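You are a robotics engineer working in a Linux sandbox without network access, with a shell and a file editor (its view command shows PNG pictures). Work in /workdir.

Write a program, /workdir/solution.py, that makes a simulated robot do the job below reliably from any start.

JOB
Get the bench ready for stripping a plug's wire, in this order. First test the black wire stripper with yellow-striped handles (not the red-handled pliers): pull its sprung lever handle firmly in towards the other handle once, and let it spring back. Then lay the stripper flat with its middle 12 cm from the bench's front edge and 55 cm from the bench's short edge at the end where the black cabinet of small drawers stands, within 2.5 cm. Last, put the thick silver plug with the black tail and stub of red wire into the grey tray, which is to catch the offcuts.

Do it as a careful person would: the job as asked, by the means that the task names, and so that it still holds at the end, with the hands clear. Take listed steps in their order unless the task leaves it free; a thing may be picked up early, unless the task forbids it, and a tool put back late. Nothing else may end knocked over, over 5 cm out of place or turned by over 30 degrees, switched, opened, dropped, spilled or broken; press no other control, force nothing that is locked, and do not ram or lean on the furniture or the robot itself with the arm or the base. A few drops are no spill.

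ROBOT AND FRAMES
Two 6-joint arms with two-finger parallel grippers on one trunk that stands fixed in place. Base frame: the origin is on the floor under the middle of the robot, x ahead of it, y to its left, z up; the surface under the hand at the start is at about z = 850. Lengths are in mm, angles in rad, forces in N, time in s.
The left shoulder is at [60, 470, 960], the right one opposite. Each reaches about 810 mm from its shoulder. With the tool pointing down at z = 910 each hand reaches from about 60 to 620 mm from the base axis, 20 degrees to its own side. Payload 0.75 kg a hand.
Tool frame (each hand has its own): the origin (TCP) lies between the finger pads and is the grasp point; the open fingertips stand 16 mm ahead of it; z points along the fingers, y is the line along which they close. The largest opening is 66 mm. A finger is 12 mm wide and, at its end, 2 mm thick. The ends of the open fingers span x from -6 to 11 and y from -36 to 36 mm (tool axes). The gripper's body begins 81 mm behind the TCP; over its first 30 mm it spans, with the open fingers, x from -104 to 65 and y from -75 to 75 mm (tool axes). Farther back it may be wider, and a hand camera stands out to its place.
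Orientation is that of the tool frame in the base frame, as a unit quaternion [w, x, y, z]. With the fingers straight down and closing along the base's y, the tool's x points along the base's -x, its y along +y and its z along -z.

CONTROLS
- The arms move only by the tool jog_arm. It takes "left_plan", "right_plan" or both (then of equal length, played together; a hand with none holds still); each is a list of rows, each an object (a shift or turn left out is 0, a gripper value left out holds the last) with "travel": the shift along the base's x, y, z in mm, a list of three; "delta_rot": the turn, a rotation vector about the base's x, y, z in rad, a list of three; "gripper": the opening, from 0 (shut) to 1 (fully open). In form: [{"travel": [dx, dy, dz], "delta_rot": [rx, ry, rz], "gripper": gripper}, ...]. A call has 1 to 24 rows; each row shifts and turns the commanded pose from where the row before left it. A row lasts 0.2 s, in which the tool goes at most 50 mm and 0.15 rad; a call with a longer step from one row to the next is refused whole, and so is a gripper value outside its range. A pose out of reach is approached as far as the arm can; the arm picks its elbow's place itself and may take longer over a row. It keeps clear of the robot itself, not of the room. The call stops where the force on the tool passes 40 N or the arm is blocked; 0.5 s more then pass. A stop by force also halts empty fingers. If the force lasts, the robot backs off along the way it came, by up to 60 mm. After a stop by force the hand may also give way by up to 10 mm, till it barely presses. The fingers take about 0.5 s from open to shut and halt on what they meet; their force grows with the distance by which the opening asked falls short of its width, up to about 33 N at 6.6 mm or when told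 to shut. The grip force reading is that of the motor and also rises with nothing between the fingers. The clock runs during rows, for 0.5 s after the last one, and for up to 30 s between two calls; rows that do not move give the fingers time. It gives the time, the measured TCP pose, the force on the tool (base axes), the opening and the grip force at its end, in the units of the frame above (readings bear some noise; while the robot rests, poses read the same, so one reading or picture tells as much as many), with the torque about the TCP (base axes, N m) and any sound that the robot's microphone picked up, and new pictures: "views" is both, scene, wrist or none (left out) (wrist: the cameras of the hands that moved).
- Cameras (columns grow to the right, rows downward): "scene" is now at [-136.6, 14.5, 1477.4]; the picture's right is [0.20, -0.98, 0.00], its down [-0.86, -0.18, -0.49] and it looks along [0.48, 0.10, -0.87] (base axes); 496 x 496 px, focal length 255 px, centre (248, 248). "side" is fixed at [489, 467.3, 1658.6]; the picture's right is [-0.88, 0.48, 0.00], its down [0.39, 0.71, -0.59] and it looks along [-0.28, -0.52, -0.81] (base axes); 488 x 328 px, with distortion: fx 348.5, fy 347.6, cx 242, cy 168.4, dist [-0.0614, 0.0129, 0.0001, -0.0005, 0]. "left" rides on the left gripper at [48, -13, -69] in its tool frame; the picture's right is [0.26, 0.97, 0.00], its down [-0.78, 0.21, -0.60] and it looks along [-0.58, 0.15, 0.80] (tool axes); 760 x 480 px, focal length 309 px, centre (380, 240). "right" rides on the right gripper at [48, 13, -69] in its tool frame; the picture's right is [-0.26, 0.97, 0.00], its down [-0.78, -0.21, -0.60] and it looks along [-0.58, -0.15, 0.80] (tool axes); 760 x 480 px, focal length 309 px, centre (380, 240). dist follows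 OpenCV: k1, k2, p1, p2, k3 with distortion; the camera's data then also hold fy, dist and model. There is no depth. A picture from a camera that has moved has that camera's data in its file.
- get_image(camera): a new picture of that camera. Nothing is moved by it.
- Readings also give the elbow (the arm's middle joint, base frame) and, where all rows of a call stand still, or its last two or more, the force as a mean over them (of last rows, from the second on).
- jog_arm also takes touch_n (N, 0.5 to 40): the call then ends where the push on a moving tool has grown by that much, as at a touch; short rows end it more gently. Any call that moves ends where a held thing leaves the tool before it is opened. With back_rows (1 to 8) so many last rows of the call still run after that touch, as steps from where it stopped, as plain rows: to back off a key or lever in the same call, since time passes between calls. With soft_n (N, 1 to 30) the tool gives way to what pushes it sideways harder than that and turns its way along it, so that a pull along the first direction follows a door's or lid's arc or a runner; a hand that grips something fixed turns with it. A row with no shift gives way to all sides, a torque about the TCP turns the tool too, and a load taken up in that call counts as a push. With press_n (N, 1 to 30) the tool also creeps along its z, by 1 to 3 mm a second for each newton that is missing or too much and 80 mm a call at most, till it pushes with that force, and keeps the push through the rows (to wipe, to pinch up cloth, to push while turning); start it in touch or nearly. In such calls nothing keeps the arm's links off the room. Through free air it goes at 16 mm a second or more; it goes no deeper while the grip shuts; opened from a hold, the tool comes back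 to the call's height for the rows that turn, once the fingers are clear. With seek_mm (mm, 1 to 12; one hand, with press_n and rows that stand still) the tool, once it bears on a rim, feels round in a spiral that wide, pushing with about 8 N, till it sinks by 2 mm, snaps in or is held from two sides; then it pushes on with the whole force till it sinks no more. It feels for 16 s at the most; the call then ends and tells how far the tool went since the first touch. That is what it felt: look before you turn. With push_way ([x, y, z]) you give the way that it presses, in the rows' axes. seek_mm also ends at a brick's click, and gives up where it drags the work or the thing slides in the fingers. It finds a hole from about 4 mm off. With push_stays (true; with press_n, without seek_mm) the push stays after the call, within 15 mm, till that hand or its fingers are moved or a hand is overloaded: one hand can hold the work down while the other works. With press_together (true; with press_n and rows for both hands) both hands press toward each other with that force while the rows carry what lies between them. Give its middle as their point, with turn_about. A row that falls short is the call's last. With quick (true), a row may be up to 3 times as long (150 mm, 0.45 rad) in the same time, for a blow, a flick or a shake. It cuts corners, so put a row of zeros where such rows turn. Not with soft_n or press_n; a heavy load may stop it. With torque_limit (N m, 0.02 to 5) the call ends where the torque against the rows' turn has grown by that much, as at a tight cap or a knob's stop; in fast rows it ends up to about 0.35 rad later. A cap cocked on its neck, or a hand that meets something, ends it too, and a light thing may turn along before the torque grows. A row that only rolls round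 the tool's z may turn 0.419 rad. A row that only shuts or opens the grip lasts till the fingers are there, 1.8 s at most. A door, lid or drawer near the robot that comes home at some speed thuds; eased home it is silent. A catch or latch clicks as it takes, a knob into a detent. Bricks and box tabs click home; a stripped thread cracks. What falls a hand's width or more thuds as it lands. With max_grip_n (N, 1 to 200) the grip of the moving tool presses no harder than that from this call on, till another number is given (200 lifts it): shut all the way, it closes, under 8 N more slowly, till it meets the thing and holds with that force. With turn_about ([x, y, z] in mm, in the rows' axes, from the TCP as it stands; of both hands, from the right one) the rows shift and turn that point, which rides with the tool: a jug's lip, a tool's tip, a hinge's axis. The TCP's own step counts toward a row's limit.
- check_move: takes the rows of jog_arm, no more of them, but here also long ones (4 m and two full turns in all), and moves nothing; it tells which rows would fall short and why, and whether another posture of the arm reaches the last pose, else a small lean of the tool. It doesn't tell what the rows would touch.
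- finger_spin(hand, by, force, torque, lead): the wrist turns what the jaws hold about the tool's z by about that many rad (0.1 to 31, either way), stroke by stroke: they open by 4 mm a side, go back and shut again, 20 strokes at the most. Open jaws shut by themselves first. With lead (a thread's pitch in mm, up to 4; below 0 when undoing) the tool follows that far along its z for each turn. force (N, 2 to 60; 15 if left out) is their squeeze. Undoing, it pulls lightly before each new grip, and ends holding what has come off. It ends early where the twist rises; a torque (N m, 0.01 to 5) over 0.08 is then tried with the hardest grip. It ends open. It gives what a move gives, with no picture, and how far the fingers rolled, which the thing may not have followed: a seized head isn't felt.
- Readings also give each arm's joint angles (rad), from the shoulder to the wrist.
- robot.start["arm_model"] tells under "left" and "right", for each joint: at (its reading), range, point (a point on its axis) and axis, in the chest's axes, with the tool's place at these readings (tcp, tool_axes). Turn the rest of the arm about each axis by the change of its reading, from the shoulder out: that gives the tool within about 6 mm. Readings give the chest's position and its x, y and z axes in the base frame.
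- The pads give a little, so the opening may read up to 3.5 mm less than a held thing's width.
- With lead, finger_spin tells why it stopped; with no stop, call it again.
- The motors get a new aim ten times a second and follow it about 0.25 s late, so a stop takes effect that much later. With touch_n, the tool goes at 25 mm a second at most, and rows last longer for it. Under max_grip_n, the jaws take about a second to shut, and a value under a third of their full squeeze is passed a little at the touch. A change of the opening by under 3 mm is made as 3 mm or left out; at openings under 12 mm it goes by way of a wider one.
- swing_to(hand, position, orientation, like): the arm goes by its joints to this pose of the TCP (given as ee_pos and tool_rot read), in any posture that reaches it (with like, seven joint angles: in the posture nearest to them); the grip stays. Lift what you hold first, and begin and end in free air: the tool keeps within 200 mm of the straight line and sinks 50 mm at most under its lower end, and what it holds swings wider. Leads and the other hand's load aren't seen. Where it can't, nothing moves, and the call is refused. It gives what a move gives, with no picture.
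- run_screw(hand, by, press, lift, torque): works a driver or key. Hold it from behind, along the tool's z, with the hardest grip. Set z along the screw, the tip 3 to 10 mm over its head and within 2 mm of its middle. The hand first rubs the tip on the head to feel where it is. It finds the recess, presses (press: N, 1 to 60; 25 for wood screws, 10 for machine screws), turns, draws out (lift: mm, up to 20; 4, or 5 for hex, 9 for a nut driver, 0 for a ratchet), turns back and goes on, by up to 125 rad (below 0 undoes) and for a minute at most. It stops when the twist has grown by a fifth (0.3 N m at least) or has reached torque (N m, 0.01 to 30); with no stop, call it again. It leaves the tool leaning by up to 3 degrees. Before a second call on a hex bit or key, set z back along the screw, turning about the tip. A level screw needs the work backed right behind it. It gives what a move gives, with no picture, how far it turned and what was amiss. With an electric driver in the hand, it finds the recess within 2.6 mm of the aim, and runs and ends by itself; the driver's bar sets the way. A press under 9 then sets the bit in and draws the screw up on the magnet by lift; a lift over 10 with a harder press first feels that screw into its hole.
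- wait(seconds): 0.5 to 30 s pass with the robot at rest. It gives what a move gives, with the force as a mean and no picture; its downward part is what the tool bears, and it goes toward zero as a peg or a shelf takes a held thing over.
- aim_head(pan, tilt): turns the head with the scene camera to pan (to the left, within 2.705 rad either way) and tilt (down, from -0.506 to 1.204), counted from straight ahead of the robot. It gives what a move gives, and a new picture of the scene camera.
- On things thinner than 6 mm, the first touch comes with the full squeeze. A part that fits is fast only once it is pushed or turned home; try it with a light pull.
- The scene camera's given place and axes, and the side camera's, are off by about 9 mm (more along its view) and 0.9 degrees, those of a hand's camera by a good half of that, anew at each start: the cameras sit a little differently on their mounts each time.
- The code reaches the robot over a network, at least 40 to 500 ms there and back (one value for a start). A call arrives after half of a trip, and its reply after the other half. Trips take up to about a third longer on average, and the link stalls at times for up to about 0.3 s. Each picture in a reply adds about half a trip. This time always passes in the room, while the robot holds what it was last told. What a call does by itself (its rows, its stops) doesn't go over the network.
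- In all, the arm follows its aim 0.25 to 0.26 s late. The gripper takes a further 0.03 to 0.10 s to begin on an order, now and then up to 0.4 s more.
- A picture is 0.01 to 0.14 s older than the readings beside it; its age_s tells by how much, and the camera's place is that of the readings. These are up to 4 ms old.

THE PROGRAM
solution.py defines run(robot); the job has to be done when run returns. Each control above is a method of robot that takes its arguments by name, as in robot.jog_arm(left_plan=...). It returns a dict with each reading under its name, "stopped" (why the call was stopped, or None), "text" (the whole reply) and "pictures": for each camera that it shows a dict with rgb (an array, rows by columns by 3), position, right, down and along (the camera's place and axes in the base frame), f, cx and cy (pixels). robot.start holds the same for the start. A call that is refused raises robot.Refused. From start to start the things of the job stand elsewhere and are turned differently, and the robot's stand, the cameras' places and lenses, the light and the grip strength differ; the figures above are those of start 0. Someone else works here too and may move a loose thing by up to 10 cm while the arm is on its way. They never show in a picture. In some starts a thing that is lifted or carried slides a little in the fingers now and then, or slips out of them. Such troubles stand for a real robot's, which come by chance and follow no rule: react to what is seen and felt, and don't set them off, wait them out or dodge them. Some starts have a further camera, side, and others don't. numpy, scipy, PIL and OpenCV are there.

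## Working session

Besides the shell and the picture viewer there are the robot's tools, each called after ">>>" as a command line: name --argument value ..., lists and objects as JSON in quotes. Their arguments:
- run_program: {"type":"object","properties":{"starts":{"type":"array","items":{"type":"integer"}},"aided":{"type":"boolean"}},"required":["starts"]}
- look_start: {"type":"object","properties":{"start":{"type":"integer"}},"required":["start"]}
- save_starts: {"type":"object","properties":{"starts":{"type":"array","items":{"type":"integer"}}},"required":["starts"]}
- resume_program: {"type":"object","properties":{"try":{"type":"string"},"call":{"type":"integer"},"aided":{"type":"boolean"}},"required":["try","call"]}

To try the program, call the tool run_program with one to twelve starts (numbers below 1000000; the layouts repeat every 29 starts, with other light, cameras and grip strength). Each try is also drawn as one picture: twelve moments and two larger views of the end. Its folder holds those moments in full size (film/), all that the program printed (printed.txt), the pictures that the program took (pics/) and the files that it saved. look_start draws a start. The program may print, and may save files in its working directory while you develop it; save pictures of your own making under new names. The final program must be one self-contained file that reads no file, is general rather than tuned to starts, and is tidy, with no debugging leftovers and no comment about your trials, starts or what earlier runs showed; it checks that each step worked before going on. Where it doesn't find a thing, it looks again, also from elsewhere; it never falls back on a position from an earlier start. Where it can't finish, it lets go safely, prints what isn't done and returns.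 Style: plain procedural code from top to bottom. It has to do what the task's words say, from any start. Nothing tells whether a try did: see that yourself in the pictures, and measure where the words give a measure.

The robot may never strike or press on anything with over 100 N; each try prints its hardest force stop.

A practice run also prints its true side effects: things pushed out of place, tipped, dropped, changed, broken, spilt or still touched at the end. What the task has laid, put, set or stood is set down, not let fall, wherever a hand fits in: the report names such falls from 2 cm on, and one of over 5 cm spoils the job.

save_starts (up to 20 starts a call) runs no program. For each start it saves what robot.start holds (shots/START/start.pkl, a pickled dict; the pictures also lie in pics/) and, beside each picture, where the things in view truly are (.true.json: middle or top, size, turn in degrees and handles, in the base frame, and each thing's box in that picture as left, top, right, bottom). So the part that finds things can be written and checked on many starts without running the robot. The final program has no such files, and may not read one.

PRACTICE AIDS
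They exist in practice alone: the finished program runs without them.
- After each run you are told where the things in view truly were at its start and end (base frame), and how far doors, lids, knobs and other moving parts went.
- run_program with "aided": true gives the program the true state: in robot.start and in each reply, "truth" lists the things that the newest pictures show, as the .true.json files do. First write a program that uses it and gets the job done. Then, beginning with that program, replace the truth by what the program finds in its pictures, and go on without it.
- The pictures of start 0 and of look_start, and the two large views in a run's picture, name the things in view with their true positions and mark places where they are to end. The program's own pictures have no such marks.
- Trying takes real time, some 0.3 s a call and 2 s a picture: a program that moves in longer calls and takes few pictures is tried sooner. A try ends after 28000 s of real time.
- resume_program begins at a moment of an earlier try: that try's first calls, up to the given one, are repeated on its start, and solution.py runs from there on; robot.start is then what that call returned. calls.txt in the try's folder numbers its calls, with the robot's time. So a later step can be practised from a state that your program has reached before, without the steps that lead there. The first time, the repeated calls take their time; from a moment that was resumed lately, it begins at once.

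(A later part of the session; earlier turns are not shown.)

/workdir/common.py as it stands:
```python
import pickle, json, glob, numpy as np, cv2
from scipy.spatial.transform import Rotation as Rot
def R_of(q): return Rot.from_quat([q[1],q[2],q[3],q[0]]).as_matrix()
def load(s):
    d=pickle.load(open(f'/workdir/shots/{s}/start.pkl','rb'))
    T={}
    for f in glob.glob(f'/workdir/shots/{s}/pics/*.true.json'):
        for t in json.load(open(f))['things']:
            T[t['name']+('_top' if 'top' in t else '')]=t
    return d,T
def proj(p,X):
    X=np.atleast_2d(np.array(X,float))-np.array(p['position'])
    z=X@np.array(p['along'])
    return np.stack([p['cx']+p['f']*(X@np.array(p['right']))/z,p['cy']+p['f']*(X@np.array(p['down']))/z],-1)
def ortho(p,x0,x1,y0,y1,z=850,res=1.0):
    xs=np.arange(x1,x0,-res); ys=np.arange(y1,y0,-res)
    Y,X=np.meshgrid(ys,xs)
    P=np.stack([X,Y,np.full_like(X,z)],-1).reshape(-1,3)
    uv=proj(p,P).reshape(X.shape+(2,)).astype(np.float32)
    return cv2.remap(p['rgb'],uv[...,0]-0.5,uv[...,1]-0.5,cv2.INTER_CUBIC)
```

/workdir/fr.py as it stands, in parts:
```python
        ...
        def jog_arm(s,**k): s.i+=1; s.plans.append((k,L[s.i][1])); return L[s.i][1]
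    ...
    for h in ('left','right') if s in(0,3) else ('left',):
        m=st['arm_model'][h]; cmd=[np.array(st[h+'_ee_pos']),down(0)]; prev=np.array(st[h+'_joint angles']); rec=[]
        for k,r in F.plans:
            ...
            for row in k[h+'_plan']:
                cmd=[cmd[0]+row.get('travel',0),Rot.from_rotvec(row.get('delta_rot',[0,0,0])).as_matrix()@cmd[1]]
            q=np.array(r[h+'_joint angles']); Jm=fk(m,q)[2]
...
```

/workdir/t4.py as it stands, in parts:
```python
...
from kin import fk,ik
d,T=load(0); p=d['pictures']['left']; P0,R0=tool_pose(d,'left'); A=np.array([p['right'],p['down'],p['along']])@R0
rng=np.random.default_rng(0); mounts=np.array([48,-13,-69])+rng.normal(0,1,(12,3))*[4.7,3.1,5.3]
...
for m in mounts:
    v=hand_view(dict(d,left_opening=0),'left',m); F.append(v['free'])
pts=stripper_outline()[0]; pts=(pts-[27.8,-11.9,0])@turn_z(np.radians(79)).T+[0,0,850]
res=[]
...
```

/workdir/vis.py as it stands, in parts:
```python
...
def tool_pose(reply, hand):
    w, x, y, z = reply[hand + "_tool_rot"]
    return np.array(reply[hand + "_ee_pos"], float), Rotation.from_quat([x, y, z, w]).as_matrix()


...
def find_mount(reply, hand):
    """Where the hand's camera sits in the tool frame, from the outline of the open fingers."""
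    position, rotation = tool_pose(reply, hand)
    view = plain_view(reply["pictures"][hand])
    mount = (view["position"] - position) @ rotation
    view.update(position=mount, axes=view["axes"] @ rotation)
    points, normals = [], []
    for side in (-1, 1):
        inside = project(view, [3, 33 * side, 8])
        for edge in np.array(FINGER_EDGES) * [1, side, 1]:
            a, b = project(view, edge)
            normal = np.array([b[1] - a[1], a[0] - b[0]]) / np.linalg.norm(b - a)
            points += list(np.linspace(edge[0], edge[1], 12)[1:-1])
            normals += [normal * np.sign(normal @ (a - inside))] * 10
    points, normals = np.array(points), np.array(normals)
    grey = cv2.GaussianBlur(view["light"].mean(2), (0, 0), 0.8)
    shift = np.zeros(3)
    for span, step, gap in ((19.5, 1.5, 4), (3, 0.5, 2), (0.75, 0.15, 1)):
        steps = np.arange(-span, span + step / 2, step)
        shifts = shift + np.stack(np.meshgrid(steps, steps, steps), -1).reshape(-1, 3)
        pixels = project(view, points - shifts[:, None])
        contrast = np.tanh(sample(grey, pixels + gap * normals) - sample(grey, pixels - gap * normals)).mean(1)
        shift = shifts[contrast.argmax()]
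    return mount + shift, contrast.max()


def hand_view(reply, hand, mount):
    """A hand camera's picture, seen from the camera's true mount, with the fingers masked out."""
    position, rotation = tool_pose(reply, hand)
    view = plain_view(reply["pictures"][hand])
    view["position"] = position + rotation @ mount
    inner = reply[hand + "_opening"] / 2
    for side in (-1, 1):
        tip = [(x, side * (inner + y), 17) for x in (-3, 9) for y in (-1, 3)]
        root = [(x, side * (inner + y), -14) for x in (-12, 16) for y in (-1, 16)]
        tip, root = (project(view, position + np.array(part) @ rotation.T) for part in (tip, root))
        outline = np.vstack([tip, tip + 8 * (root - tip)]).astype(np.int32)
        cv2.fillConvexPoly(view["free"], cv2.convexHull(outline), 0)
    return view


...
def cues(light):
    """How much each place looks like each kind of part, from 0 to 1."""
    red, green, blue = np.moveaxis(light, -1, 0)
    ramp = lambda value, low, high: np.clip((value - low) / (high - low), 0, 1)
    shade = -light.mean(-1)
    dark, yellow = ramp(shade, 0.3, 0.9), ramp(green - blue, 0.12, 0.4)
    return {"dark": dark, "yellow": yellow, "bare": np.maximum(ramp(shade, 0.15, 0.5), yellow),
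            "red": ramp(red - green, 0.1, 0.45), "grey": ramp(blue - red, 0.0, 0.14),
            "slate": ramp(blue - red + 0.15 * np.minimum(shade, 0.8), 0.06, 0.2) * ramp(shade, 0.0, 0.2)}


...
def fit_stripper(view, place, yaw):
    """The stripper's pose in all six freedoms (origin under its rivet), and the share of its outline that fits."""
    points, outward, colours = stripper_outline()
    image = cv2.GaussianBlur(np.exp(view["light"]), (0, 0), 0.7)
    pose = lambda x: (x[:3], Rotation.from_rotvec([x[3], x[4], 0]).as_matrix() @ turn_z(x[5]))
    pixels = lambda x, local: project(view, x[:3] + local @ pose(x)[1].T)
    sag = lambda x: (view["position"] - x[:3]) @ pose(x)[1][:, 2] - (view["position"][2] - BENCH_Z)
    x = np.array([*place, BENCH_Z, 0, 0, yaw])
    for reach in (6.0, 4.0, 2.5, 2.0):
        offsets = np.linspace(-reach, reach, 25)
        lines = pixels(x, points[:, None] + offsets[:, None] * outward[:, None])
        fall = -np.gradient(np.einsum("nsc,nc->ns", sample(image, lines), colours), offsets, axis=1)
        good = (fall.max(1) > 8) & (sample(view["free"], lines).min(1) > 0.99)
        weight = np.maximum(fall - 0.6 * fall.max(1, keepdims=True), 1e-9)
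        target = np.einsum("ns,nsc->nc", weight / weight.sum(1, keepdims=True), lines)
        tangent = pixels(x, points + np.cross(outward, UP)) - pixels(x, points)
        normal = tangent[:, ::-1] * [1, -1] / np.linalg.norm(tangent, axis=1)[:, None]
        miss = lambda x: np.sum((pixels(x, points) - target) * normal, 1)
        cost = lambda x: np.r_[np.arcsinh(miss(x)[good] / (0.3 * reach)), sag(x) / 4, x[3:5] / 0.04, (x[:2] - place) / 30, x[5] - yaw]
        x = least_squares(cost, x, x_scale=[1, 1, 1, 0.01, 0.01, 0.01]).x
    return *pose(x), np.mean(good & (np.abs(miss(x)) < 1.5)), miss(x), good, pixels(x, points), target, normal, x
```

View /workdir/o.png

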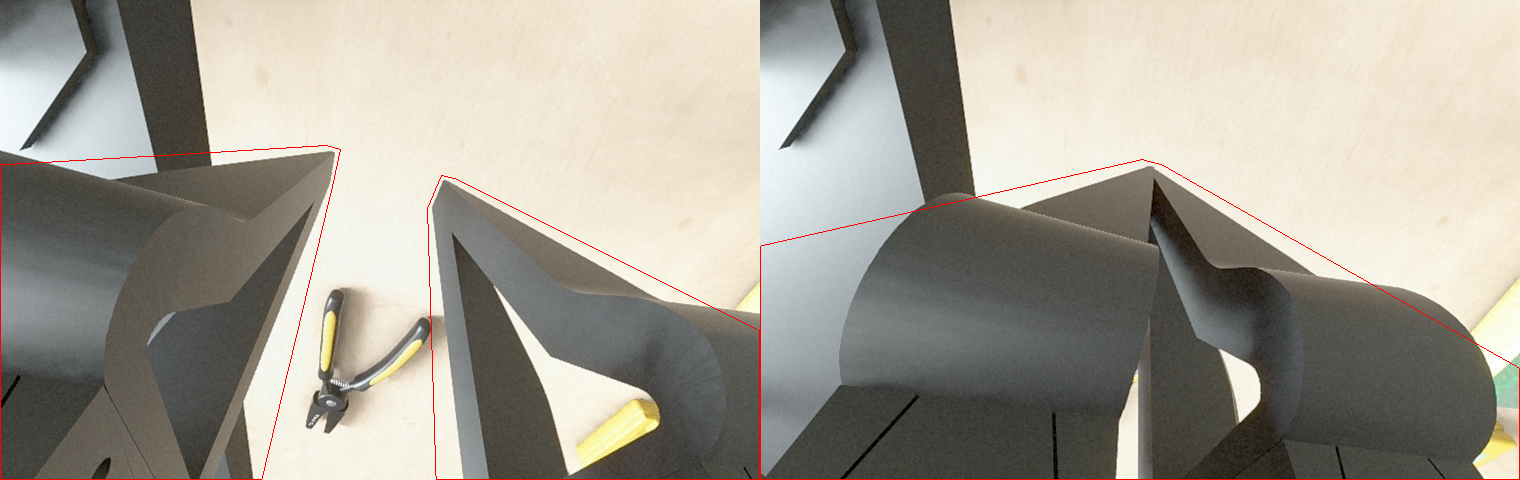

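```bash
cd /workdir; cp solution.py collect_old.py; cat > solution.py <<'E'
"""Test the wire stripper, lay it at its place on the bench, and put the silver plug into the grey tray.

Lengths are in mm and angles in rad. A hand's pose is [x, y, z, yaw, roll, pitch]: with all angles zero the
fingers point down and the camera looks ahead; pitch leans the hand about the line along which the fingers close.
"""
import cv2
import numpy as np
from scipy.optimize import least_squares
from scipy.spatial.transform import Rotation

BENCH_Z = 850.0
FROM_FRONT, FROM_END = 120.0, 550.0
FRONT, END = np.pi, np.pi / 2  # the directions in which these two edges lie
FULL_OPENING = 66.0
FINGERTIP = np.array([3.0, 0.0, 16.0])  # the middle between the fingertips, in the tool frame
WRIST_BEHIND_TIPS = 216.0
EASY_REACH = 535.0  # shoulder to wrist; a straighter arm mistakes its own friction for a collision
UP = np.array([0.0, 0.0, 1.0])
DOWNWARD = np.diag([-1.0, 1.0, -1.0])
FINGER_EDGES = np.array([[(8, 34.7, 16), (14.2, 47.3, -14)], [(8, 33, 16), (-2, 33, 16)],
                         [(-2, 33, 16), (-12.2, 35.7, -14)]])

# The things as seen from above: for each kind of part, strokes (points, width); width 0 fills the outline.
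# The stripper's origin is its rivet, with x toward the handles; the plug's x points to its tail.
STRIPPER = {"z": 860.0, "yaws": range(0, 360, 4), "rim": 8, "parts": {
    "dark": [([(0, 0), (0, 0)], 22), ([(-14, 7), (-53, 8)], 11), ([(-14, -7), (-53, -8)], 11),
             ([(10, 4), (34, 15)], 7), ([(10, -4), (34, -15)], 7)],
    "yellow": [([(43, 17.3), (100, 28)], 7), ([(44, -20), (58, -24.4), (72, -27.4), (100, -30.5)], 7)],
    "handle": [([(34, 15.6), (107, 29)], 10), ([(36, -17), (58, -24.4), (72, -27.4), (107, -31)], 10)]}}
PLUG = {"z": 857.0, "yaws": range(0, 360, 4), "rim": 7, "parts": {
    "dark": [([(8, 0), (22, 0)], 10)], "red": [([(28, 0), (36, 0)], 4)], "silver": [([(-30, 0), (-5, 0)], 17)]}}
TRAY = {"z": 875.0, "yaws": range(0, 180, 3), "rim": 12, "parts": {
    "grey": [([(-55, -45), (55, -45), (55, 45), (-55, 45)], 0)]}}
STRIPES = np.array([[(41.4, -18.9), (48, -21.2), (58, -24.4), (72, -27.4), (85, -29), (96, -30.1), (103.7, -30.9)],
                    [(40.1, 16.6), (48, 18.2), (58, 20.1), (72, 22.7), (85, 25.3), (96, 27.3), (102.3, 28.5)]])
STRIPPER_MIDDLE = np.array([27.8, -11.9, 0.0])
SQUEEZE_SPOT = np.array([62.0, -2.2, 0.0])
CARRY_SPOT, CARRY_TURN = np.array([45.0, 17.6, 0.0]), 0.19
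PLUG_SPOT, PLUG_RADIUS = np.array([-16.0, 0.0, 0.0]), 9.5


# ---------------------------------------------------------------- geometry

def turn_z(angle):
    return Rotation.from_rotvec([0.0, 0.0, angle]).as_matrix()


def turned(angles):
    return Rotation.from_euler("ZXY", angles).as_matrix()


def wrap(angle, about=0.0, period=2 * np.pi):
    return about + (angle - about + period / 2) % period - period / 2


def heading(rotation):
    return np.arctan2(rotation[1, 0], rotation[0, 0])


def tool_frame(reply, hand):
    w, x, y, z = reply[hand + "_tool_rot"]
    return np.array(reply[hand + "_ee_pos"], float), Rotation.from_quat([x, y, z, w]).as_matrix()


# ---------------------------------------------------------------- pictures

def project(view, points):
    """Pixel indices (column, row) of points."""
    local = (np.asarray(points, float) - view["position"]) @ view["axes"].T
    return local[..., :2] / np.maximum(local[..., 2:], 1.0) * view["f"] + view["centre"]


def sample(image, pixels):
    return cv2.remap(image, pixels.astype(np.float32), None, cv2.INTER_LINEAR)


def plain_view(picture):
    """A picture's camera, its colours as logarithms, and the mask of the pixels that are free to use."""
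    return {"light": np.log(picture["rgb"].astype(np.float32) + 12), "f": picture["f"],
            "position": np.array(picture["position"], float),
            "axes": np.array([picture["right"], picture["down"], picture["along"]], float),
            "centre": np.array([picture["cx"], picture["cy"]]) - 0.5,
            "free": np.ones(picture["rgb"].shape[:2], np.float32)}


def view_in_frame(view, origin, rotation):
    return dict(view, position=(view["position"] - origin) @ rotation, axes=view["axes"] @ rotation)


def find_mount(reply, hand):
    """Where a hand's camera sits in the tool frame, from the outline of the open fingers, and how clear that is."""
    view = view_in_frame(plain_view(reply["pictures"][hand]), *tool_frame(reply, hand))
    points, normals = [], []
    for side in (-1, 1):
        inside = project(view, [3, 33 * side, 8])
        for edge in FINGER_EDGES * [1, side, 1]:
            a, b = project(view, edge)
            normal = np.array([b[1] - a[1], a[0] - b[0]]) / np.linalg.norm(b - a)
            points += list(np.linspace(edge[0], edge[1], 12)[1:-1])
            normals += [normal * np.sign(normal @ (a - inside))] * 10
    points, normals = np.array(points), np.array(normals)
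    grey = cv2.GaussianBlur(view["light"].mean(2), (0, 0), 0.8)
    shift = np.zeros(3)
    for span, step, gap in ((19.5, 1.5, 4), (3, 0.5, 2), (0.75, 0.15, 1)):
        steps = np.arange(-span, span + step / 2, step)
        shifts = shift + np.stack(np.meshgrid(steps, steps, steps), -1).reshape(-1, 3)
        pixels = project(view, points - shifts[:, None])
        contrast = np.tanh(sample(grey, pixels + gap * normals) - sample(grey, pixels - gap * normals)).mean(1)
        shift = shifts[contrast.argmax()]
    return view["position"] + shift, contrast.max()


def hand_view(reply, hand, mount):
    """A hand camera's picture, seen from the camera's true mount, with the fingers masked out."""
    position, rotation = tool_frame(reply, hand)
    view = dict(plain_view(reply["pictures"][hand]), position=position + rotation @ mount)
    inner = reply[hand + "_opening"] / 2
    for side in (-1, 1):
        tip = [(x, side * (inner + y), 17) for x in (-3, 9) for y in (-1, 3)]
        root = [(x, side * (inner + y), -14) for x in (-12, 17) for y in (-1, 16)]
        tip, root = (project(view, position + np.array(part) @ rotation.T) for part in (tip, root))
        outline = np.vstack([tip, tip + 8 * (root - tip)]).astype(np.int32)
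        cv2.fillConvexPoly(view["free"], cv2.convexHull(outline), 0)
    return view


def plan_view(view, xs, ys, z):
    """The picture laid on a level plane, rows along x: its light relative to the background, and what is seen."""
    pixels = project(view, np.stack(np.meshgrid(xs, ys, [z], indexing="ij"), -1)[:, :, 0])
    light, seen = sample(view["light"], pixels), sample(view["free"], pixels) > 0.99
    if seen.sum() < 100:
        return light, np.zeros_like(seen)
    grey = light.mean(2)
    tint = light - grey[..., None]
    bright = seen & (grey >= np.percentile(grey[seen], 80) - 0.4)
    bare = (bright & (np.abs(tint - np.median(tint[bright], 0)).max(2) < 0.06)).astype(np.float32)
    size = (int(120 / (xs[1] - xs[0])) | 1,) * 2
    total, weight = (cv2.blur(cv2.blur(image, size), size) for image in (light * bare[..., None], bare))
    return light - (total + 1e-3 * np.median(light[bright], 0)) / (weight[..., None] + 1e-3), seen


def ramp(value, low, high):
    return np.clip((value - low) / (high - low), 0, 1)


def cues(light):
    """How much each place looks like each kind of part, from 0 to 1."""
    red, green, blue = np.moveaxis(light, -1, 0)
    shade, yellow = -light.mean(-1), ramp(green - blue, 0.12, 0.4)
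    return {"dark": ramp(shade, 0.3, 0.9), "yellow": yellow, "handle": np.maximum(ramp(shade, 0.15, 0.5), yellow),
            "red": ramp(red - green, 0.1, 0.45), "silver": ramp(blue - red, 0.0, 0.14),
            "grey": ramp(blue - red + 0.15 * np.minimum(shade, 0.8), 0.06, 0.2) * ramp(shade, 0.0, 0.2)}


def stencils(shape, yaw, step):
    """For each part of a shape, the weights that set it against a rim round the whole."""
    size = max(np.linalg.norm(line, axis=1).max() + width / 2
               for strokes in shape["parts"].values() for line, width in strokes)
    half = int((size + shape["rim"] + 4) / step) + 1
    masks = {}
    for cue, strokes in shape["parts"].items():
        mask = np.zeros((3 * (2 * half + 1),) * 2, np.uint8)
        for line, width in strokes:
            points = (np.array(line) @ turn_z(yaw)[:2, :2].T)[:, ::-1]
            points = np.round((points / step + half) * 3 + 1).astype(np.int32)
            if width:
                cv2.polylines(mask, [points], False, 255, max(1, round(3 * width / step)))
            else:
                cv2.fillConvexPoly(mask, points, 255)
        masks[cue] = cv2.resize(mask, None, fx=1 / 3, fy=1 / 3, interpolation=cv2.INTER_AREA).astype(np.float32)
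    away = cv2.distanceTransform((sum(masks.values()) < 64).astype(np.uint8), cv2.DIST_L2, 3) * step
    rim = ((away > 2) & (away <= 2 + shape["rim"])).astype(np.float32)
    return {cue: mask / mask.sum() - rim / rim.sum() for cue, mask in masks.items()}


def match(view, shape, centre, span, step, count=1):
    """The likeliest places of a shape within span of centre, best first."""
    pad = len(next(iter(stencils(shape, 0, step).values()))) // 2
    xs, ys = (middle + step * np.arange(-int(half / step) - pad, int(half / step) + pad + 1)
              for middle, half in zip(centre, np.broadcast_to(span, 2)))
    light, seen = plan_view(view, xs, ys, shape["z"])
    maps = {cue: ((value - 0.5) * seen).astype(np.float32) for cue, value in cues(light).items()}
    xs, ys = xs[pad:-pad], ys[pad:-pad]
    best = np.full((2 + len(shape["parts"]), len(xs), len(ys)), -1, np.float32)
    for yaw in np.radians(shape["yaws"]):
        parts = np.array([cv2.matchTemplate(maps[cue], weights, cv2.TM_CCORR)
                          for cue, weights in stencils(shape, yaw, step).items()])
        trial = np.concatenate([parts.mean(0)[None], np.full_like(parts[:1], yaw), parts])
        best = np.where(trial[0] > best[0], trial, best)
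    found = []
    for _ in range(count):
        i, j = np.unravel_index(best[0].argmax(), best[0].shape)
        score, yaw, *parts = best[:, i, j].tolist()
        found.append({"origin": np.array([xs[i], ys[j], BENCH_Z]), "rotation": turn_z(yaw), "score": score,
                      **dict(zip(shape["parts"], parts))})
        best[0][np.hypot(xs[:, None] - xs[i], ys - ys[j]) < 50] = -1
    return found


def stripper_outline():
    """Points round the yellow stripes and the rivet: place, outward direction, and the colour that marks them."""
    outline = []
    yellow, white = (0.5, 0.5, -1.0), (0.3, 0.3, 0.3)
    for stripe in STRIPES:
        line = np.c_[stripe, np.full(len(stripe), 13.5)]
        along = np.gradient(line, axis=0)
        along /= np.linalg.norm(along, axis=1)[:, None]
        outline += [(line[0], -along[0], yellow), (line[-1], along[-1], yellow)] * 2
        for point, across, width in zip(line[1:-1], np.cross(along, UP)[1:-1], (2.5, 3, 3, 3.2, 3)):
            outline += [(point + width * way, way, yellow) for way in (across, -across)]
    for angle in np.arange(8) * np.pi / 4:
        way = turn_z(angle)[:, 0]
        outline.append((3.85 * way + 13.8 * UP, way, white))
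    return [np.array(column) for column in zip(*outline)]


def fit_stripper(view, guess):
    """The stripper's pose in all six freedoms; its score is the share of the outline that fits."""
    points, outward, colours = stripper_outline()
    image = cv2.GaussianBlur(np.exp(view["light"]), (0, 0), 0.7)
    pose = first = np.r_[guess["origin"], heading(guess["rotation"]), 0, 0]

    def pixels(pose, local):
        return project(view, pose[:3] + local @ turned(pose[3:]).T)

    def misses(pose):
        return np.sum((pixels(pose, points) - edges) * normals, 1)

    def cost(pose):
        sag = (view["position"] - pose[:3]) @ turned(pose[3:])[:, 2] - (view["position"][2] - BENCH_Z)
        return np.r_[np.arcsinh(misses(pose)[clear] / (0.3 * reach)), sag / 4,
                     (pose - first) / [30, 30, 30, 1, 0.04, 0.04]]

    for reach in (6.0, 4.0, 2.5, 2.0):
        offsets = np.linspace(-reach, reach, 25)
        lines = pixels(pose, points[:, None] + offsets[:, None] * outward[:, None])
        fall = -np.gradient(np.einsum("nsc,nc->ns", sample(image, lines), colours), offsets, axis=1)
        clear = (fall.max(1) > 8) & (sample(view["free"], lines).min(1) > 0.99)
        weight = np.maximum(fall - 0.6 * fall.max(1, keepdims=True), 1e-9)
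        edges = np.einsum("ns,nsc->nc", weight / weight.sum(1, keepdims=True), lines)
        tangents = pixels(pose, points + np.cross(outward, UP)) - pixels(pose, points)
        normals = tangents[:, ::-1] * [1, -1] / np.linalg.norm(tangents, axis=1)[:, None]
        pose = least_squares(cost, pose, x_scale=[1, 1, 1, 0.01, 0.01, 0.01]).x
    return {"origin": pose[:3], "rotation": turned(pose[3:]), "score": np.mean(clear & (np.abs(misses(pose)) < 1.5))}


def spot_on(thing, spot):
    return thing["origin"] + thing["rotation"] @ spot


def see_stripper(view, near, span):
    rough = match(view, STRIPPER, near, span, 2.0)[0]
    stripper = fit_stripper(view, rough)
    print("  stripper", round(rough["score"], 2), round(stripper["score"], 2), stripper["origin"].round(1), Rotation.from_matrix(stripper["rotation"]).as_euler("ZXY", degrees=True).round(1))  # DEBUG
    return stripper if rough["score"] > 0.25 and stripper["score"] > 0.6 else None


def see_plug(view, near, span):
    plug = match(view, PLUG, near, span, 1.0)[0]
    print("  plug", plug["origin"][:2].round(), round(np.degrees(heading(plug["rotation"]))), [round(plug[k], 2) for k in ("dark", "red", "silver")])  # DEBUG
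    return plug if plug["dark"] > 0.5 and plug["score"] > 0.42 else None


def see_tray(view, near, span):
    tray = match(view, TRAY, near, span, 1.5)[0]
    print("  tray", tray["origin"][:2].round(), round(np.degrees(heading(tray["rotation"]))), round(tray["score"], 2))  # DEBUG
    return tray if tray["score"] > 0.5 else None


def edge_distance(view, point, direction, low, high, blur):
    """How far from a point on the bench its edge lies in about that direction, or None if no edge shows there."""
    tone = view["light"].mean(2) + view["light"][..., 0] - view["light"][..., 2]
    outs, alongs = np.arange(low - 20, high + 20, 1.0), np.arange(-200, 201, 4.0)
    grid = np.stack(np.meshgrid(outs, alongs, [0.0], indexing="ij"), -1)[:, :, 0]
    best, distance = 0.3, None
    for angle in direction + np.radians(np.arange(-9, 9.1, 0.5)):
        pixels = project(view, point + grid @ turn_z(angle).T)
        values, seen = sample(tone, pixels), sample(view["free"], pixels) > 0.99
        falls = []
        for gap in (blur, 15):
            both = np.roll(seen, gap, 0) & np.roll(seen, -gap, 0)
            fall = np.tanh(2 * (np.roll(values, gap, 0) - np.roll(values, -gap, 0))) * both
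            falls.append(fall.sum(1) / (both.sum(1) + 8))
        score = cv2.GaussianBlur(np.minimum(falls[0], 1.5 * falls[1]), (1, 0), 1, sigmaY=blur / 2).ravel()[20:-20]
        if score.max() > best:
            best, distance = score.max(), outs[20 + score.argmax()]
            tilt = angle - direction  # DEBUG
    print("  edge", round(direction, 1), distance, round(best, 2), distance and round(np.degrees(tilt), 1))  # DEBUG
    return distance


# ---------------------------------------------------------------- moving

def bearing(rig, hand, place):
    """The direction from a hand's shoulder to a place; the wrist rolls almost half a turn either way from it."""
    away = place[:2] - rig["shoulder"][hand][:2]
    return np.arctan2(away[1], away[0])


def hand_pose(rig, hand):
    position, rotation = tool_frame(rig["reply"], hand)
    yaw, roll, pitch = Rotation.from_matrix(rotation @ DOWNWARD).as_euler("ZXY")
    return np.r_[position, wrap(yaw, bearing(rig, hand, position)), roll, pitch]


def opening(rig, hand):
    return rig["reply"][hand + "_opening"]


def lean_for(rig, hand, place, yaw, standoff=0.0, roll_cost=2.0):
    """Angles with the least lean that bring the fingertips to standoff short of a place, with the arm at ease."""
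    rolls, pitches = (grid.ravel() for grid in np.meshgrid(*[np.radians(np.arange(-45, 46))] * 2))
    angles = np.c_[np.full_like(rolls, yaw), rolls, pitches]
    wrists = place + (WRIST_BEHIND_TIPS + standoff) * turned(angles)[:, :, 2]
    strain = np.maximum(np.linalg.norm(wrists - rig["shoulder"][hand], axis=1) - EASY_REACH, 0)
    return angles[np.argmin(pitches ** 2 + roll_cost * rolls ** 2 + (strain / 44) ** 2)]


def tips_at(place, angles, standoff=0.0):
    """The pose that has the fingertips standoff short of a place."""
    return np.r_[place - turned(angles) @ DOWNWARD @ (FINGERTIP + standoff * UP), angles]


def move(rig, hand, pose, width=None, pace=40.0):
    """Go straight from where the hand is to a pose; tells whether nothing stopped it."""
    start = hand_pose(rig, hand)
    count = int(max(np.linalg.norm((pose - start)[:3]) / pace, np.abs(pose - start)[3:].sum() / 0.14)) + 1
    path = np.linspace(start, pose, count + 1)
    rows = [{"travel": (b - a)[:3].tolist(),
             "delta_rot": Rotation.from_matrix(turned(b[3:]) @ turned(a[3:]).T).as_rotvec().tolist()}
            for a, b in zip(path, path[1:])]
    if width is not None:
        rows[0]["gripper"] = width / FULL_OPENING
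    for first in range(0, count, 24):
        rig["reply"] = rig["robot"].jog_arm(**{hand + "_plan": rows[first:first + 24]})
        debug(rig, hand, pose)  # DEBUG
        if rig["reply"]["stopped"]:
            return False
    return True


def settle(rig, hand, pose, tolerance=1.5, tries=3, pace=25.0):
    """Move, then make up for what the soft joints have left over; tells whether nothing stopped it."""
    for _ in range(tries):
        if not move(rig, hand, pose, pace=pace):
            return False
        if np.linalg.norm((hand_pose(rig, hand) - pose)[:3]) < tolerance:
            break
    return True


def rise(rig, hand, z):
    """Go straight up until the hand is at least that high."""
    pose = hand_pose(rig, hand)
    for _ in range(4):
        if hand_pose(rig, hand)[2] < z - 3:
            move(rig, hand, np.r_[pose[:2], z, pose[3:]], pace=25.0)


def set_fingers(rig, hand, width, hold_rows=2, **options):
    rows = [{"gripper": width / FULL_OPENING}] + [{}] * hold_rows
    rig["reply"] = rig["robot"].jog_arm(**{hand + "_plan": rows}, **options)
    debug(rig, hand, None)  # DEBUG
    return opening(rig, hand)


def look(rig, hand):
    rig["reply"] = rig["robot"].jog_arm(**{hand + "_plan": [{}]}, views="wrist")
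    rig.setdefault("log", []).append((hand, rig["mount"][hand], rig["reply"]))  # DEBUG
    return hand_view(rig["reply"], hand, rig["mount"][hand])


def fly(rig, hand, pose, width=FULL_OPENING):
    """Take the empty hand to a pose, well above the things on the bench."""
    if np.linalg.norm((hand_pose(rig, hand) - pose)[:2]) > 40:
        rise(rig, hand, BENCH_Z + 100)
    return move(rig, hand, pose, width)


def park(rig, hand):
    """Take the empty hand aside, out of the head camera's way."""
    shoulder = rig["shoulder"][hand]
    fly(rig, hand, np.array([shoulder[0] + 250, shoulder[1] * 0.95, BENCH_Z + 220, 0, 0, 0]))


def debug(rig, hand, pose):  # DEBUG
    r = rig["reply"]; now = hand_pose(rig, hand)  # DEBUG
    wrist = np.linalg.norm(now[:3] + 200 * turned(now[3:])[:, 2] - rig["shoulder"][hand])  # DEBUG
    print(f"{hand[0]} t{r['clock']:.0f}", now[:3].round(1), np.degrees(now[3:]).round(), "err", "" if pose is None else (now - pose)[:3].round(1), f"w{wrist:.0f} F{np.linalg.norm(r[hand + '_force']):.0f} Fz{r[hand + '_force'][2]:.0f} o{r[hand + '_opening']} g{r[hand + '_grasp_force']:.0f}", r["stopped"] or "", [k + str(r[k]) for k in r if "reach" in k or "sound" in k or "heard" in k] or "")  # DEBUG


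# ---------------------------------------------------------------- finding

def scan_bench(rig, pan=0.15):
    """From the head camera: the bench's two edges, roughly, and the likely places of the things."""
    rig["reply"] = rig["robot"].aim_head(pan=pan, tilt=0.9)
    rig.setdefault("log", []).append(("scene", None, rig["reply"]))  # DEBUG
    view = plain_view(rig["reply"]["pictures"]["scene"])
    ahead = edge_distance(view, np.array([500.0, 0.0, BENCH_Z]), FRONT, 50, 450, 5)
    if ahead is None:
        return None
    front = 500 - ahead
    end = edge_distance(view, np.array([front + 200, 0.0, BENCH_Z]), END, 350, 900, 7)
    if end is None:
        return None
    centre, span = (front + 200, 0), (190, 520)
    return {"front": front, "end": end, "stripper": match(view, STRIPPER, centre, span, 2.5, 2),
            "plug": match(view, PLUG, centre, span, 2.5, 5), "tray": match(view, TRAY, centre, span, 2.5, 2)}


def hand_yaw(rig, hand, thing, turn=0.0):
    """The yaw that sets the fingers across a thing: with the camera on its +x side if the wrist rolls that far."""
    ahead = bearing(rig, hand, thing["origin"])
    yaw = wrap(heading(thing["rotation"]) + turn + np.pi, ahead)
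    return yaw if hand == "left" and abs(yaw - ahead) < 2.4 else wrap(yaw, ahead, np.pi)


def close_in(rig, hand, see, thing, spot, standoffs, roll_cost):
    """Come down over a spot on a thing in stages, following it in the pictures; gives the thing as last seen."""
    stage = 0
    for _ in range(len(standoffs) + 5):
        place, standoff = spot_on(thing, spot), standoffs[stage]
        angles = lean_for(rig, hand, place, hand_yaw(rig, hand, thing), standoff, roll_cost)
        pose = tips_at(place, angles, standoff)
        fly(rig, hand, pose)
        if stage == len(standoffs) - 1:
            settle(rig, hand, pose, tolerance=3.0, tries=2)
        seen = see(look(rig, hand), thing["origin"], 130 if stage == 0 else 40)
        if seen is None:
            if stage == 0:
                return None
            stage = 0
            continue
        moved = np.linalg.norm(spot_on(seen, spot) - place) > 6 + 0.15 * standoff
        twisted = abs(wrap(heading(seen["rotation"]) - heading(thing["rotation"]))) > 0.1 + 0.002 * standoff
        thing = seen
        if not (moved or twisted):
            stage += 1
        if stage == len(standoffs):
            return thing
    return None


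def over_stripper(rig, guess, standoffs=(160, 85, 35)):
    return close_in(rig, "left", see_stripper, guess, SQUEEZE_SPOT, standoffs, 25.0)


# ---------------------------------------------------------------- the steps

def land_on_stripper(rig, stripper, spot, turn, angles):
    """Lower the left fingertips to the bench at a spot on the stripper; tells whether they got there."""
    level = stripper["rotation"] @ turn_z(-heading(stripper["rotation"]))
    yaw, roll, pitch = Rotation.from_matrix(level @ turned(angles)).as_euler("ZXY")
    pose = tips_at(spot_on(stripper, spot + (1.5 + 5 * abs(np.sin(angles[2]))) * UP), [wrap(yaw, angles[0]), roll, pitch])
    settle(rig, "left", pose + np.r_[22 * UP, 0, 0, 0])
    settle(rig, "left", pose, tolerance=1.0, pace=10.0)
    return hand_pose(rig, "left")[2] - pose[2] < 4


def test_stripper(rig, stripper):
    angles = lean_for(rig, "left", spot_on(stripper, SQUEEZE_SPOT), hand_yaw(rig, "left", stripper), 0, 25.0)
    print("landed", land_on_stripper(rig, stripper, SQUEEZE_SPOT, 0, angles))
    see_stripper(look(rig, "left"), stripper["origin"], 20)
    set_fingers(rig, "left", 0, 6)
    look(rig, "left")
    set_fingers(rig, "left", FULL_OPENING, 3)
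    see_stripper(look(rig, "left"), stripper["origin"], 20)
    rise(rig, "left", BENCH_Z + 50)


def measure_gaps(rig, stripper, bench):
    """How far the stripper's middle lies from the front edge and from the end, each measured within one picture."""
    middle = spot_on(stripper, STRIPPER_MIDDLE)
    gaps = []
    for direction, rough in ((END, bench["end"] - middle[1]), (FRONT, middle[0] - bench["front"])):
        if direction == END:
            pose, width = np.r_[middle[0] - 5, middle[1] + rough / 2, BENCH_Z + 300, -0.3, 0, 0], 8
        else:
            place = middle + [-0.15 * rough, 30, 0]
            pose, width = tips_at(place, lean_for(rig, "left", place, -np.pi / 2, 200), 200), FULL_OPENING
        fly(rig, "left", pose, width)
        view = look(rig, "left")
        seen = see_stripper(view, stripper["origin"], 130)
        if seen is None:
            return None
        level = seen["rotation"] @ turn_z(-heading(seen["rotation"]))
        view = view_in_frame(view, spot_on(seen, STRIPPER_MIDDLE), level)
        gaps.append(edge_distance(view, np.zeros(3), direction, max(rough - 130, 40), rough + 130, 3))
    return None if None in gaps else (gaps[1], gaps[0], seen)


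def carry_stripper(rig, stripper, shift):
    place = spot_on(stripper, CARRY_SPOT)
    yaw = hand_yaw(rig, "left", stripper, CARRY_TURN)
    angles = max((lean_for(rig, "left", at, yaw, 0, 25.0) for at in (place, place + shift)), key=lambda a: abs(a[2]))
    set_fingers(rig, "left", 28, 0)
    print("landed", land_on_stripper(rig, stripper, CARRY_SPOT, CARRY_TURN, angles))
    look(rig, "left")
    set_fingers(rig, "left", 0, 3)
    pose = hand_pose(rig, "left")
    rise(rig, "left", pose[2] + 22)
    look(rig, "left")
    goal = pose + np.r_[shift, 0, 0, 0]
    move(rig, "left", np.r_[goal[:2], hand_pose(rig, "left")[2], goal[3:]], pace=20.0)
    look(rig, "left")
    settle(rig, "left", goal, pace=10.0, tries=4)
    set_fingers(rig, "left", 26)
    rise(rig, "left", pose[2] + 45)
    return dict(stripper, origin=stripper["origin"] + shift)


def put_plug(rig, plug, tray):
    place = spot_on(plug, PLUG_SPOT) + PLUG_RADIUS * UP
    angles = lean_for(rig, "right", place, hand_yaw(rig, "right", plug))
    roll, pitch = np.abs(angles[1:])
    beyond = (PLUG_RADIUS - 1.5 - (PLUG_RADIUS + 2) * np.sin(roll) - 5 * np.sin(pitch)) / (np.cos(roll) * np.cos(pitch))
    set_fingers(rig, "right", 38, 0)
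    settle(rig, "right", tips_at(place, angles, 18))
    settle(rig, "right", tips_at(place, angles, -beyond), pace=10.0)
    look(rig, "right")
    set_fingers(rig, "right", 0, 3)
    pose = hand_pose(rig, "right")
    held = (plug["origin"] + PLUG_RADIUS * UP - pose[:3]) @ turned(pose[3:])
    rise(rig, "right", pose[2] + 36)
    look(rig, "right")
    angles = np.array([wrap(heading(tray["rotation"]), pose[3], np.pi), 0, pose[5]])
    goal = np.r_[tray["origin"] + (PLUG_RADIUS + 1) * UP - turned(angles) @ held, angles]
    move(rig, "right", np.r_[goal[:2], hand_pose(rig, "right")[2], goal[3:]], pace=20.0)
    see_tray(look(rig, "right"), tray["origin"], 40)
    settle(rig, "right", goal, pace=10.0, tries=4)
    set_fingers(rig, "right", 30)
    rise(rig, "right", pose[2] + 90)
    set_fingers(rig, "right", FULL_OPENING)
    look(rig, "right")


def run(robot):
    np.set_printoptions(suppress=True)  # DEBUG
    start, hands = robot.start, ("left", "right")
    rig = {"robot": robot, "reply": start, "mount": {hand: find_mount(start, hand)[0] for hand in hands},
           "shoulder": {hand: np.add(start["chest position"], start["arm_model"][hand]["point"][1]) for hand in hands}}
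    try:  # DEBUG
        for hand in hands:
            park(rig, hand)
        bench = scan_bench(rig)
        print(bench["front"], bench["end"], [(f["origin"][:2], round(f["score"], 2)) for f in bench["plug"][:3]])
        stripper = over_stripper(rig, bench["stripper"][0])
        test_stripper(rig, stripper)
        for _ in range(3):
            front, end, stripper = measure_gaps(rig, stripper, bench)
            shift = np.array([FROM_FRONT - front, end - FROM_END, 0])
            print("shift", shift)
            if np.linalg.norm(shift) < 12:
                break
            stripper = carry_stripper(rig, over_stripper(rig, stripper), shift)
        park(rig, "left")
        tray = close_in(rig, "right", see_tray, bench["tray"][0], np.zeros(3), (160, 90), 2.0)
        plug = close_in(rig, "right", see_plug, bench["plug"][0], PLUG_SPOT, (160, 85, 40), 2.0)
        put_plug(rig, plug, tray)
        park(rig, "right")
    finally:  # DEBUG
        import pickle; pickle.dump(rig["log"], open("log.pkl", "wb"))  # DEBUG
E
python3 - <<'E'
import sys; sys.path.insert(0,'/workdir')
from solution import *
import pickle
from common import load
for s in (0,3,8,12):
    L=pickle.load(open(f'/workdir/runs/005_start{s}/log.pkl','rb')); d,T=load(s); b=T['workbench front strip_top']['top']; print(s,b[0]-140,b[1]+900)
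    for t,r in L[-3:-1]:
        class Rb:
            def aim_head(self,**k): return r
        o=scan_bench({'robot':Rb()}); print(o['front'],o['end'],[(f["origin"][:2], round(f["score"], 2)) for f in o["plug"][:3]],T['xlr plug']['centre'])
E
```

```text
0 220.0 600.0
  edge 3.1 328.0 0.72 0.0
  edge 1.6 596.0 0.47 -1.0
172.0 596.0 [(array([ 482. , -157.5]), 0.51), (array([197., 460.]), 0.36), (array([ 197. , -362.5]), 0.36)] [473.0, -140.0, 858.0]
  edge 3.1 333.0 0.74 0.0
  edge 1.6 602.0 0.37 -0.5
167.0 602.0 [(array([ 474.5, -152.5]), 0.5), (array([194.5, 455. ]), 0.33), (array([ 384.5, -317.5]), 0.33)] [473.0, -140.0, 858.0]
3 220.0 650.0
  edge 3.1 287.0 0.77 0.0
  edge 1.6 642.0 0.82 0.0
213.0 642.0 [(array([323. , -52.5]), 0.48), (array([350.5, 300. ]), 0.43), (array([388., 390.]), 0.39)] [316.0, -49.0, 858.0]
  edge 3.1 289.0 0.75 0.0
  edge 1.6 635.0 0.82 -0.5
211.0 635.0 [(array([318.5, -55. ]), 0.44), (array([336. , 257.5]), 0.44), (array([381., 365.]), 0.37)] [316.0, -49.0, 858.0]
8 270.0 600.0
  edge 3.1 246.0 0.81 -1.0
  edge 1.6 590.0 0.58 -2.0
254.0 590.0 [(array([521.5,  -2.5]), 0.52), (array([416.5, 250. ]), 0.37), (array([401.5, 197.5]), 0.34)] [523.0, 8.0, 858.0]
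  edge 3.1 243.0 0.8 -1.5
  edge 1.6 593.0 0.6 -1.5
257.0 593.0 [(array([527.,  -5.]), 0.52), (array([407., 200.]), 0.35), (array([419.5, 250. ]), 0.34)] [523.0, 8.0, 858.0]
12 270.0 550.0
  edge 3.1 240.0 0.75 -1.0
  edge 1.6 565.0 0.44 -2.5
260.0 565.0 [(array([ 535. , -127.5]), 0.53), (array([462.5, 205. ]), 0.37), (array([465., 145.]), 0.36)] [519.0, -125.0, 858.0]
  edge 3.1 235.0 0.75 -1.0
  edge 1.6 565.0 0.57 -0.5
265.0 565.0 [(array([ 542.5, -127.5]), 0.52), (array([462.5, 147.5]), 0.37), (array([485., 205.]), 0.32)] [519.0, -125.0, 858.0]
```

>>> run_program --starts '[3]' --aided true

```text
start 3: the program crashed; ended at 112 s after 75 calls; force stops 0; side effects: none; picture: runs/006_start3/film.png
truly, at the start (base frame, mm): wire stripper lever middle [329.0, 317.0, 857.0], turned to -0.0 degrees (shut 0.0, open 11.0); wire stripper middle [350.0, 309.0, 856.0], turned -90.0 degrees; workbench front strip top [360.0, -250.0, 850.0], turned -90.0 degrees; xlr plug middle [316.0, -49.0, 858.0], turned 65.0 degrees; grey scrap tray top [400.0, -200.0, 851.0], turned -90.0 degrees; grey scrap tray middle [400.0, -200.0, 862.0], turned -90.0 degrees; sprung tester contact middle [540.0, 305.0, 868.0], slid to -0.0 (shut 0.0, open 3.0); battery tester middle [560.0, 280.0, 861.0], turned -90.0 degrees; sponge middle [550.0, 420.0, 866.0]; usb plug middle [579.0, -129.0, 854.0], turned 52.0 degrees; pliers arm middle [627.0, -12.0, 854.0], turned to -0.0 degrees (shut 0.0, open 30.0); usb lead middle [644.0, -90.0, 853.0]; long-nose pliers middle [651.0, 4.0, 854.0], turned -90.0 degrees; mini usb plug middle [605.0, -213.0, 854.0], turned -16.0 degrees; small clear bag middle [647.0, -147.0, 850.0], its own corners [[614.0, -99.0,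 850.0], [617.0, -195.0, 850.0], [679.0, -194.0, 850.0], [676.0, -98.0, 850.0]], 100% lying open; soldering iron middle [661.0, -15.0, 871.0], turned 137.0 degrees
truly, at the end (base frame, mm): wire stripper lever middle [326.0, 126.0, 857.0], turned to -0.0 degrees (shut 0.0, open 11.0); wire stripper middle [334.0, 105.0, 856.0], turned -139.0 degrees; workbench front strip top [360.0, -250.0, 850.0], turned -90.0 degrees; xlr plug middle [316.0, -49.0, 858.0], turned 65.0 degrees; grey scrap tray top [400.0, -200.0, 851.0], turned -90.0 degrees; grey scrap tray middle [400.0, -200.0, 862.0], turned -90.0 degrees; sponge middle [550.0, 420.0, 866.0]; usb plug middle [579.0, -129.0, 854.0], turned 52.0 degrees; sprung tester contact middle [540.0, 305.0, 868.0], slid to -0.0 (shut 0.0, open 3.0); pliers arm middle [627.0, -12.0, 854.0], turned to -0.0 degrees (shut 0.0, open 30.0); mini usb plug middle [605.0, -213.0, 854.0], turned -16.0 degrees; battery tester middle [560.0, 280.0, 861.0], turned -90.0 degrees; usb lead middle [644.0, -90.0, 853.0]; small clear bag middle [647.0, -147.0, 850.0], its own corners [[614.0, -99.0, 850.0], [617.0, -195.0, 850.0], [679.0, -194.0, 850.0], [676.0, -98.0, 850.0]], 100% lying open; long-nose pliers middle [651.0, 4.0, 854.0], turned -90.0 degrees; small jack plug middle [608.0, -284.0, 855.0], turned -97.0 degrees
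truly, parts that move: wire stripper lever turns from 0 (shut) to 11 (open) degrees: -0 at the start, -0 to 11 on the way, -0 at the end; sprung tester contact slides from 0 (shut) to 3 (open) mm: -0 at the start, -0 to -0 on the way, -0 at the end; pliers arm turns from 0 (shut) to 30 (open) degrees: -0 at the start, -0 to -0 on the way, -0 at the end; recorder record key slides from 0 (shut) to 1 (open) mm: -0 at the start, -0 to -0 on the way, -0 at the end; recorder power key slides from 0 (shut) to 1 (open) mm: -0 at the start, -0 to -0 on the way, -0 at the end; recorder file key slides from 0 (shut) to 1 (open) mm: -0 at the start, -0 to -0 on the way, -0 at the end; recorder gain minus key slides from 0 (shut) to 1 (open) mm: -0 at the start, -0 to -0 on the way, -0 at the end; recorder mark key slides from 0 (shut) to 1 (open) mm: -0 at the start, -0 to -0 on the way, -0 at the end
12.2 876.7] [-139.   -4.   -1.] err [ -1.4   0.9 -11.3] w294 F11 Fz-11 o11.8 g22  
l t76 [265.  310.6 889.1] [-139.   -2.   -1.] err [ 0.7 -0.7  1.1] w298 F12 Fz-11 o11.8 g22  
l t80 [336.6 145.7 894. ] [-138.   -1.   -1.] err [1.3 1.4 4.5] w452 F16 Fz-2 o11.8 g22  
l t82 [337.5 142.2 870.6] [-138.   -2.   -1.] err [ 2.2 -2.1  4.6] w450 F6 Fz4 o11.8 g22  
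l t83 [335.5 142.6 866.3] [-138.   -2.   -1.] err [ 0.2 -1.7  0.3] w449 F4 Fz4 o11.8 g21  
l t84 [335.3 142.9 866. ] [-138.   -2.   -1.] err [ 0.  -1.4  0. ] w449 F14 Fz9 o11.8 g22  
l t86 [335.3 142.7 866. ] [-138.   -2.   -1.] err  w448 F3 Fz-0 o25.5 g0  
l t88 [330.1 148.7 891.4] [-139.   -5.   -1.] err [ -5.2   6.  -19.6] w455 F8 Fz-8 o25.5 g0  
l t88 [335.3 142.1 911.6] [-139.   -3.   -1.] err [ 0.  -0.6  0.6] w463 F8 Fz-8 o25.5 g0  
l t90 [336.9 140.2 949.1] [-139.   -2.   -1.] err [ 1.6 -1.9 -0.9] w478 F9 Fz-9 o25.5 g0  
l t93 [ 340.8  367.3 1159.9] [-18.   3.   2.] err [ 5.6 -6.6  9.9] w504 F9 Fz-9 o7.4 g0  
  stripper 0.69 1.0 [292.3 107.2 848.8] [30.4  0.9  1.6]
  edge 1.6 547.1210744053019 0.83 -0.5
l t98 [ 317.7  146.  1071.5] [-89.  -1.  -1.] err [-3.3  9.1  6.5] w518 F17 Fz-7 o65.9 g0  
  stripper 0.79 1.0 [301.7 113.3 850.1] [30.2  0.7  1.4]
  edge 3.1 113.0 0.68 0.0
shift [ 7.         -2.87892559  0.        ]
l t102 [ 313.5  440.6 1069.7] [-1.  1. -0.] err [ 3.6 -5.9 -0.3] w401 F12 Fz5 o65.9 g0  
r t105 [ 403.1 -204.7 1022.9] [90.  1. -0.] err [-1.4 -5.2 -3.1] w509 F17 Fz-7 o65.9 g0  
  tray [ 406. -190.] 90 0.9
r t107 [ 406.9 -185.6  960.4] [90. -0. -0.] err [0.9 1.9 4.4] w490 F7 Fz6 o65.9 g0  
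r t108 [ 405.6 -187.   953.4] [90. -0.  0.] err [-0.4  0.5 -2.6] w486 F7 Fz5 o65.9 g0  
  tray [ 403. -192.] 93 0.76
r t111 [ 311.8  -74.1 1022.6] [68. -0. -1.] err [-0.5 -1.3 -3.4] w533 F20 Fz-8 o65.9 g0  
  plug [216. -49.] -84 [0.37, 0.37, 0.54]
Traceback (most recent call last):
  File "solution.py", line 559, in run
    put_plug(rig, plug, tray)
    ~~~~~~~~^^^^^^^^^^^^^^^^^
  File "solution.py", line 513, in put_plug
    place = spot_on(plug, PLUG_SPOT) + PLUG_RADIUS * UP
            ~~~~~~~^^^^^^^^^^^^^^^^^
  File "solution.py", line 248, in spot_on
    return thing["origin"] + thing["rotation"] @ spot
           ~~~~~^^^^^^^^^^
TypeError: 'NoneType' object is not subscriptable
```

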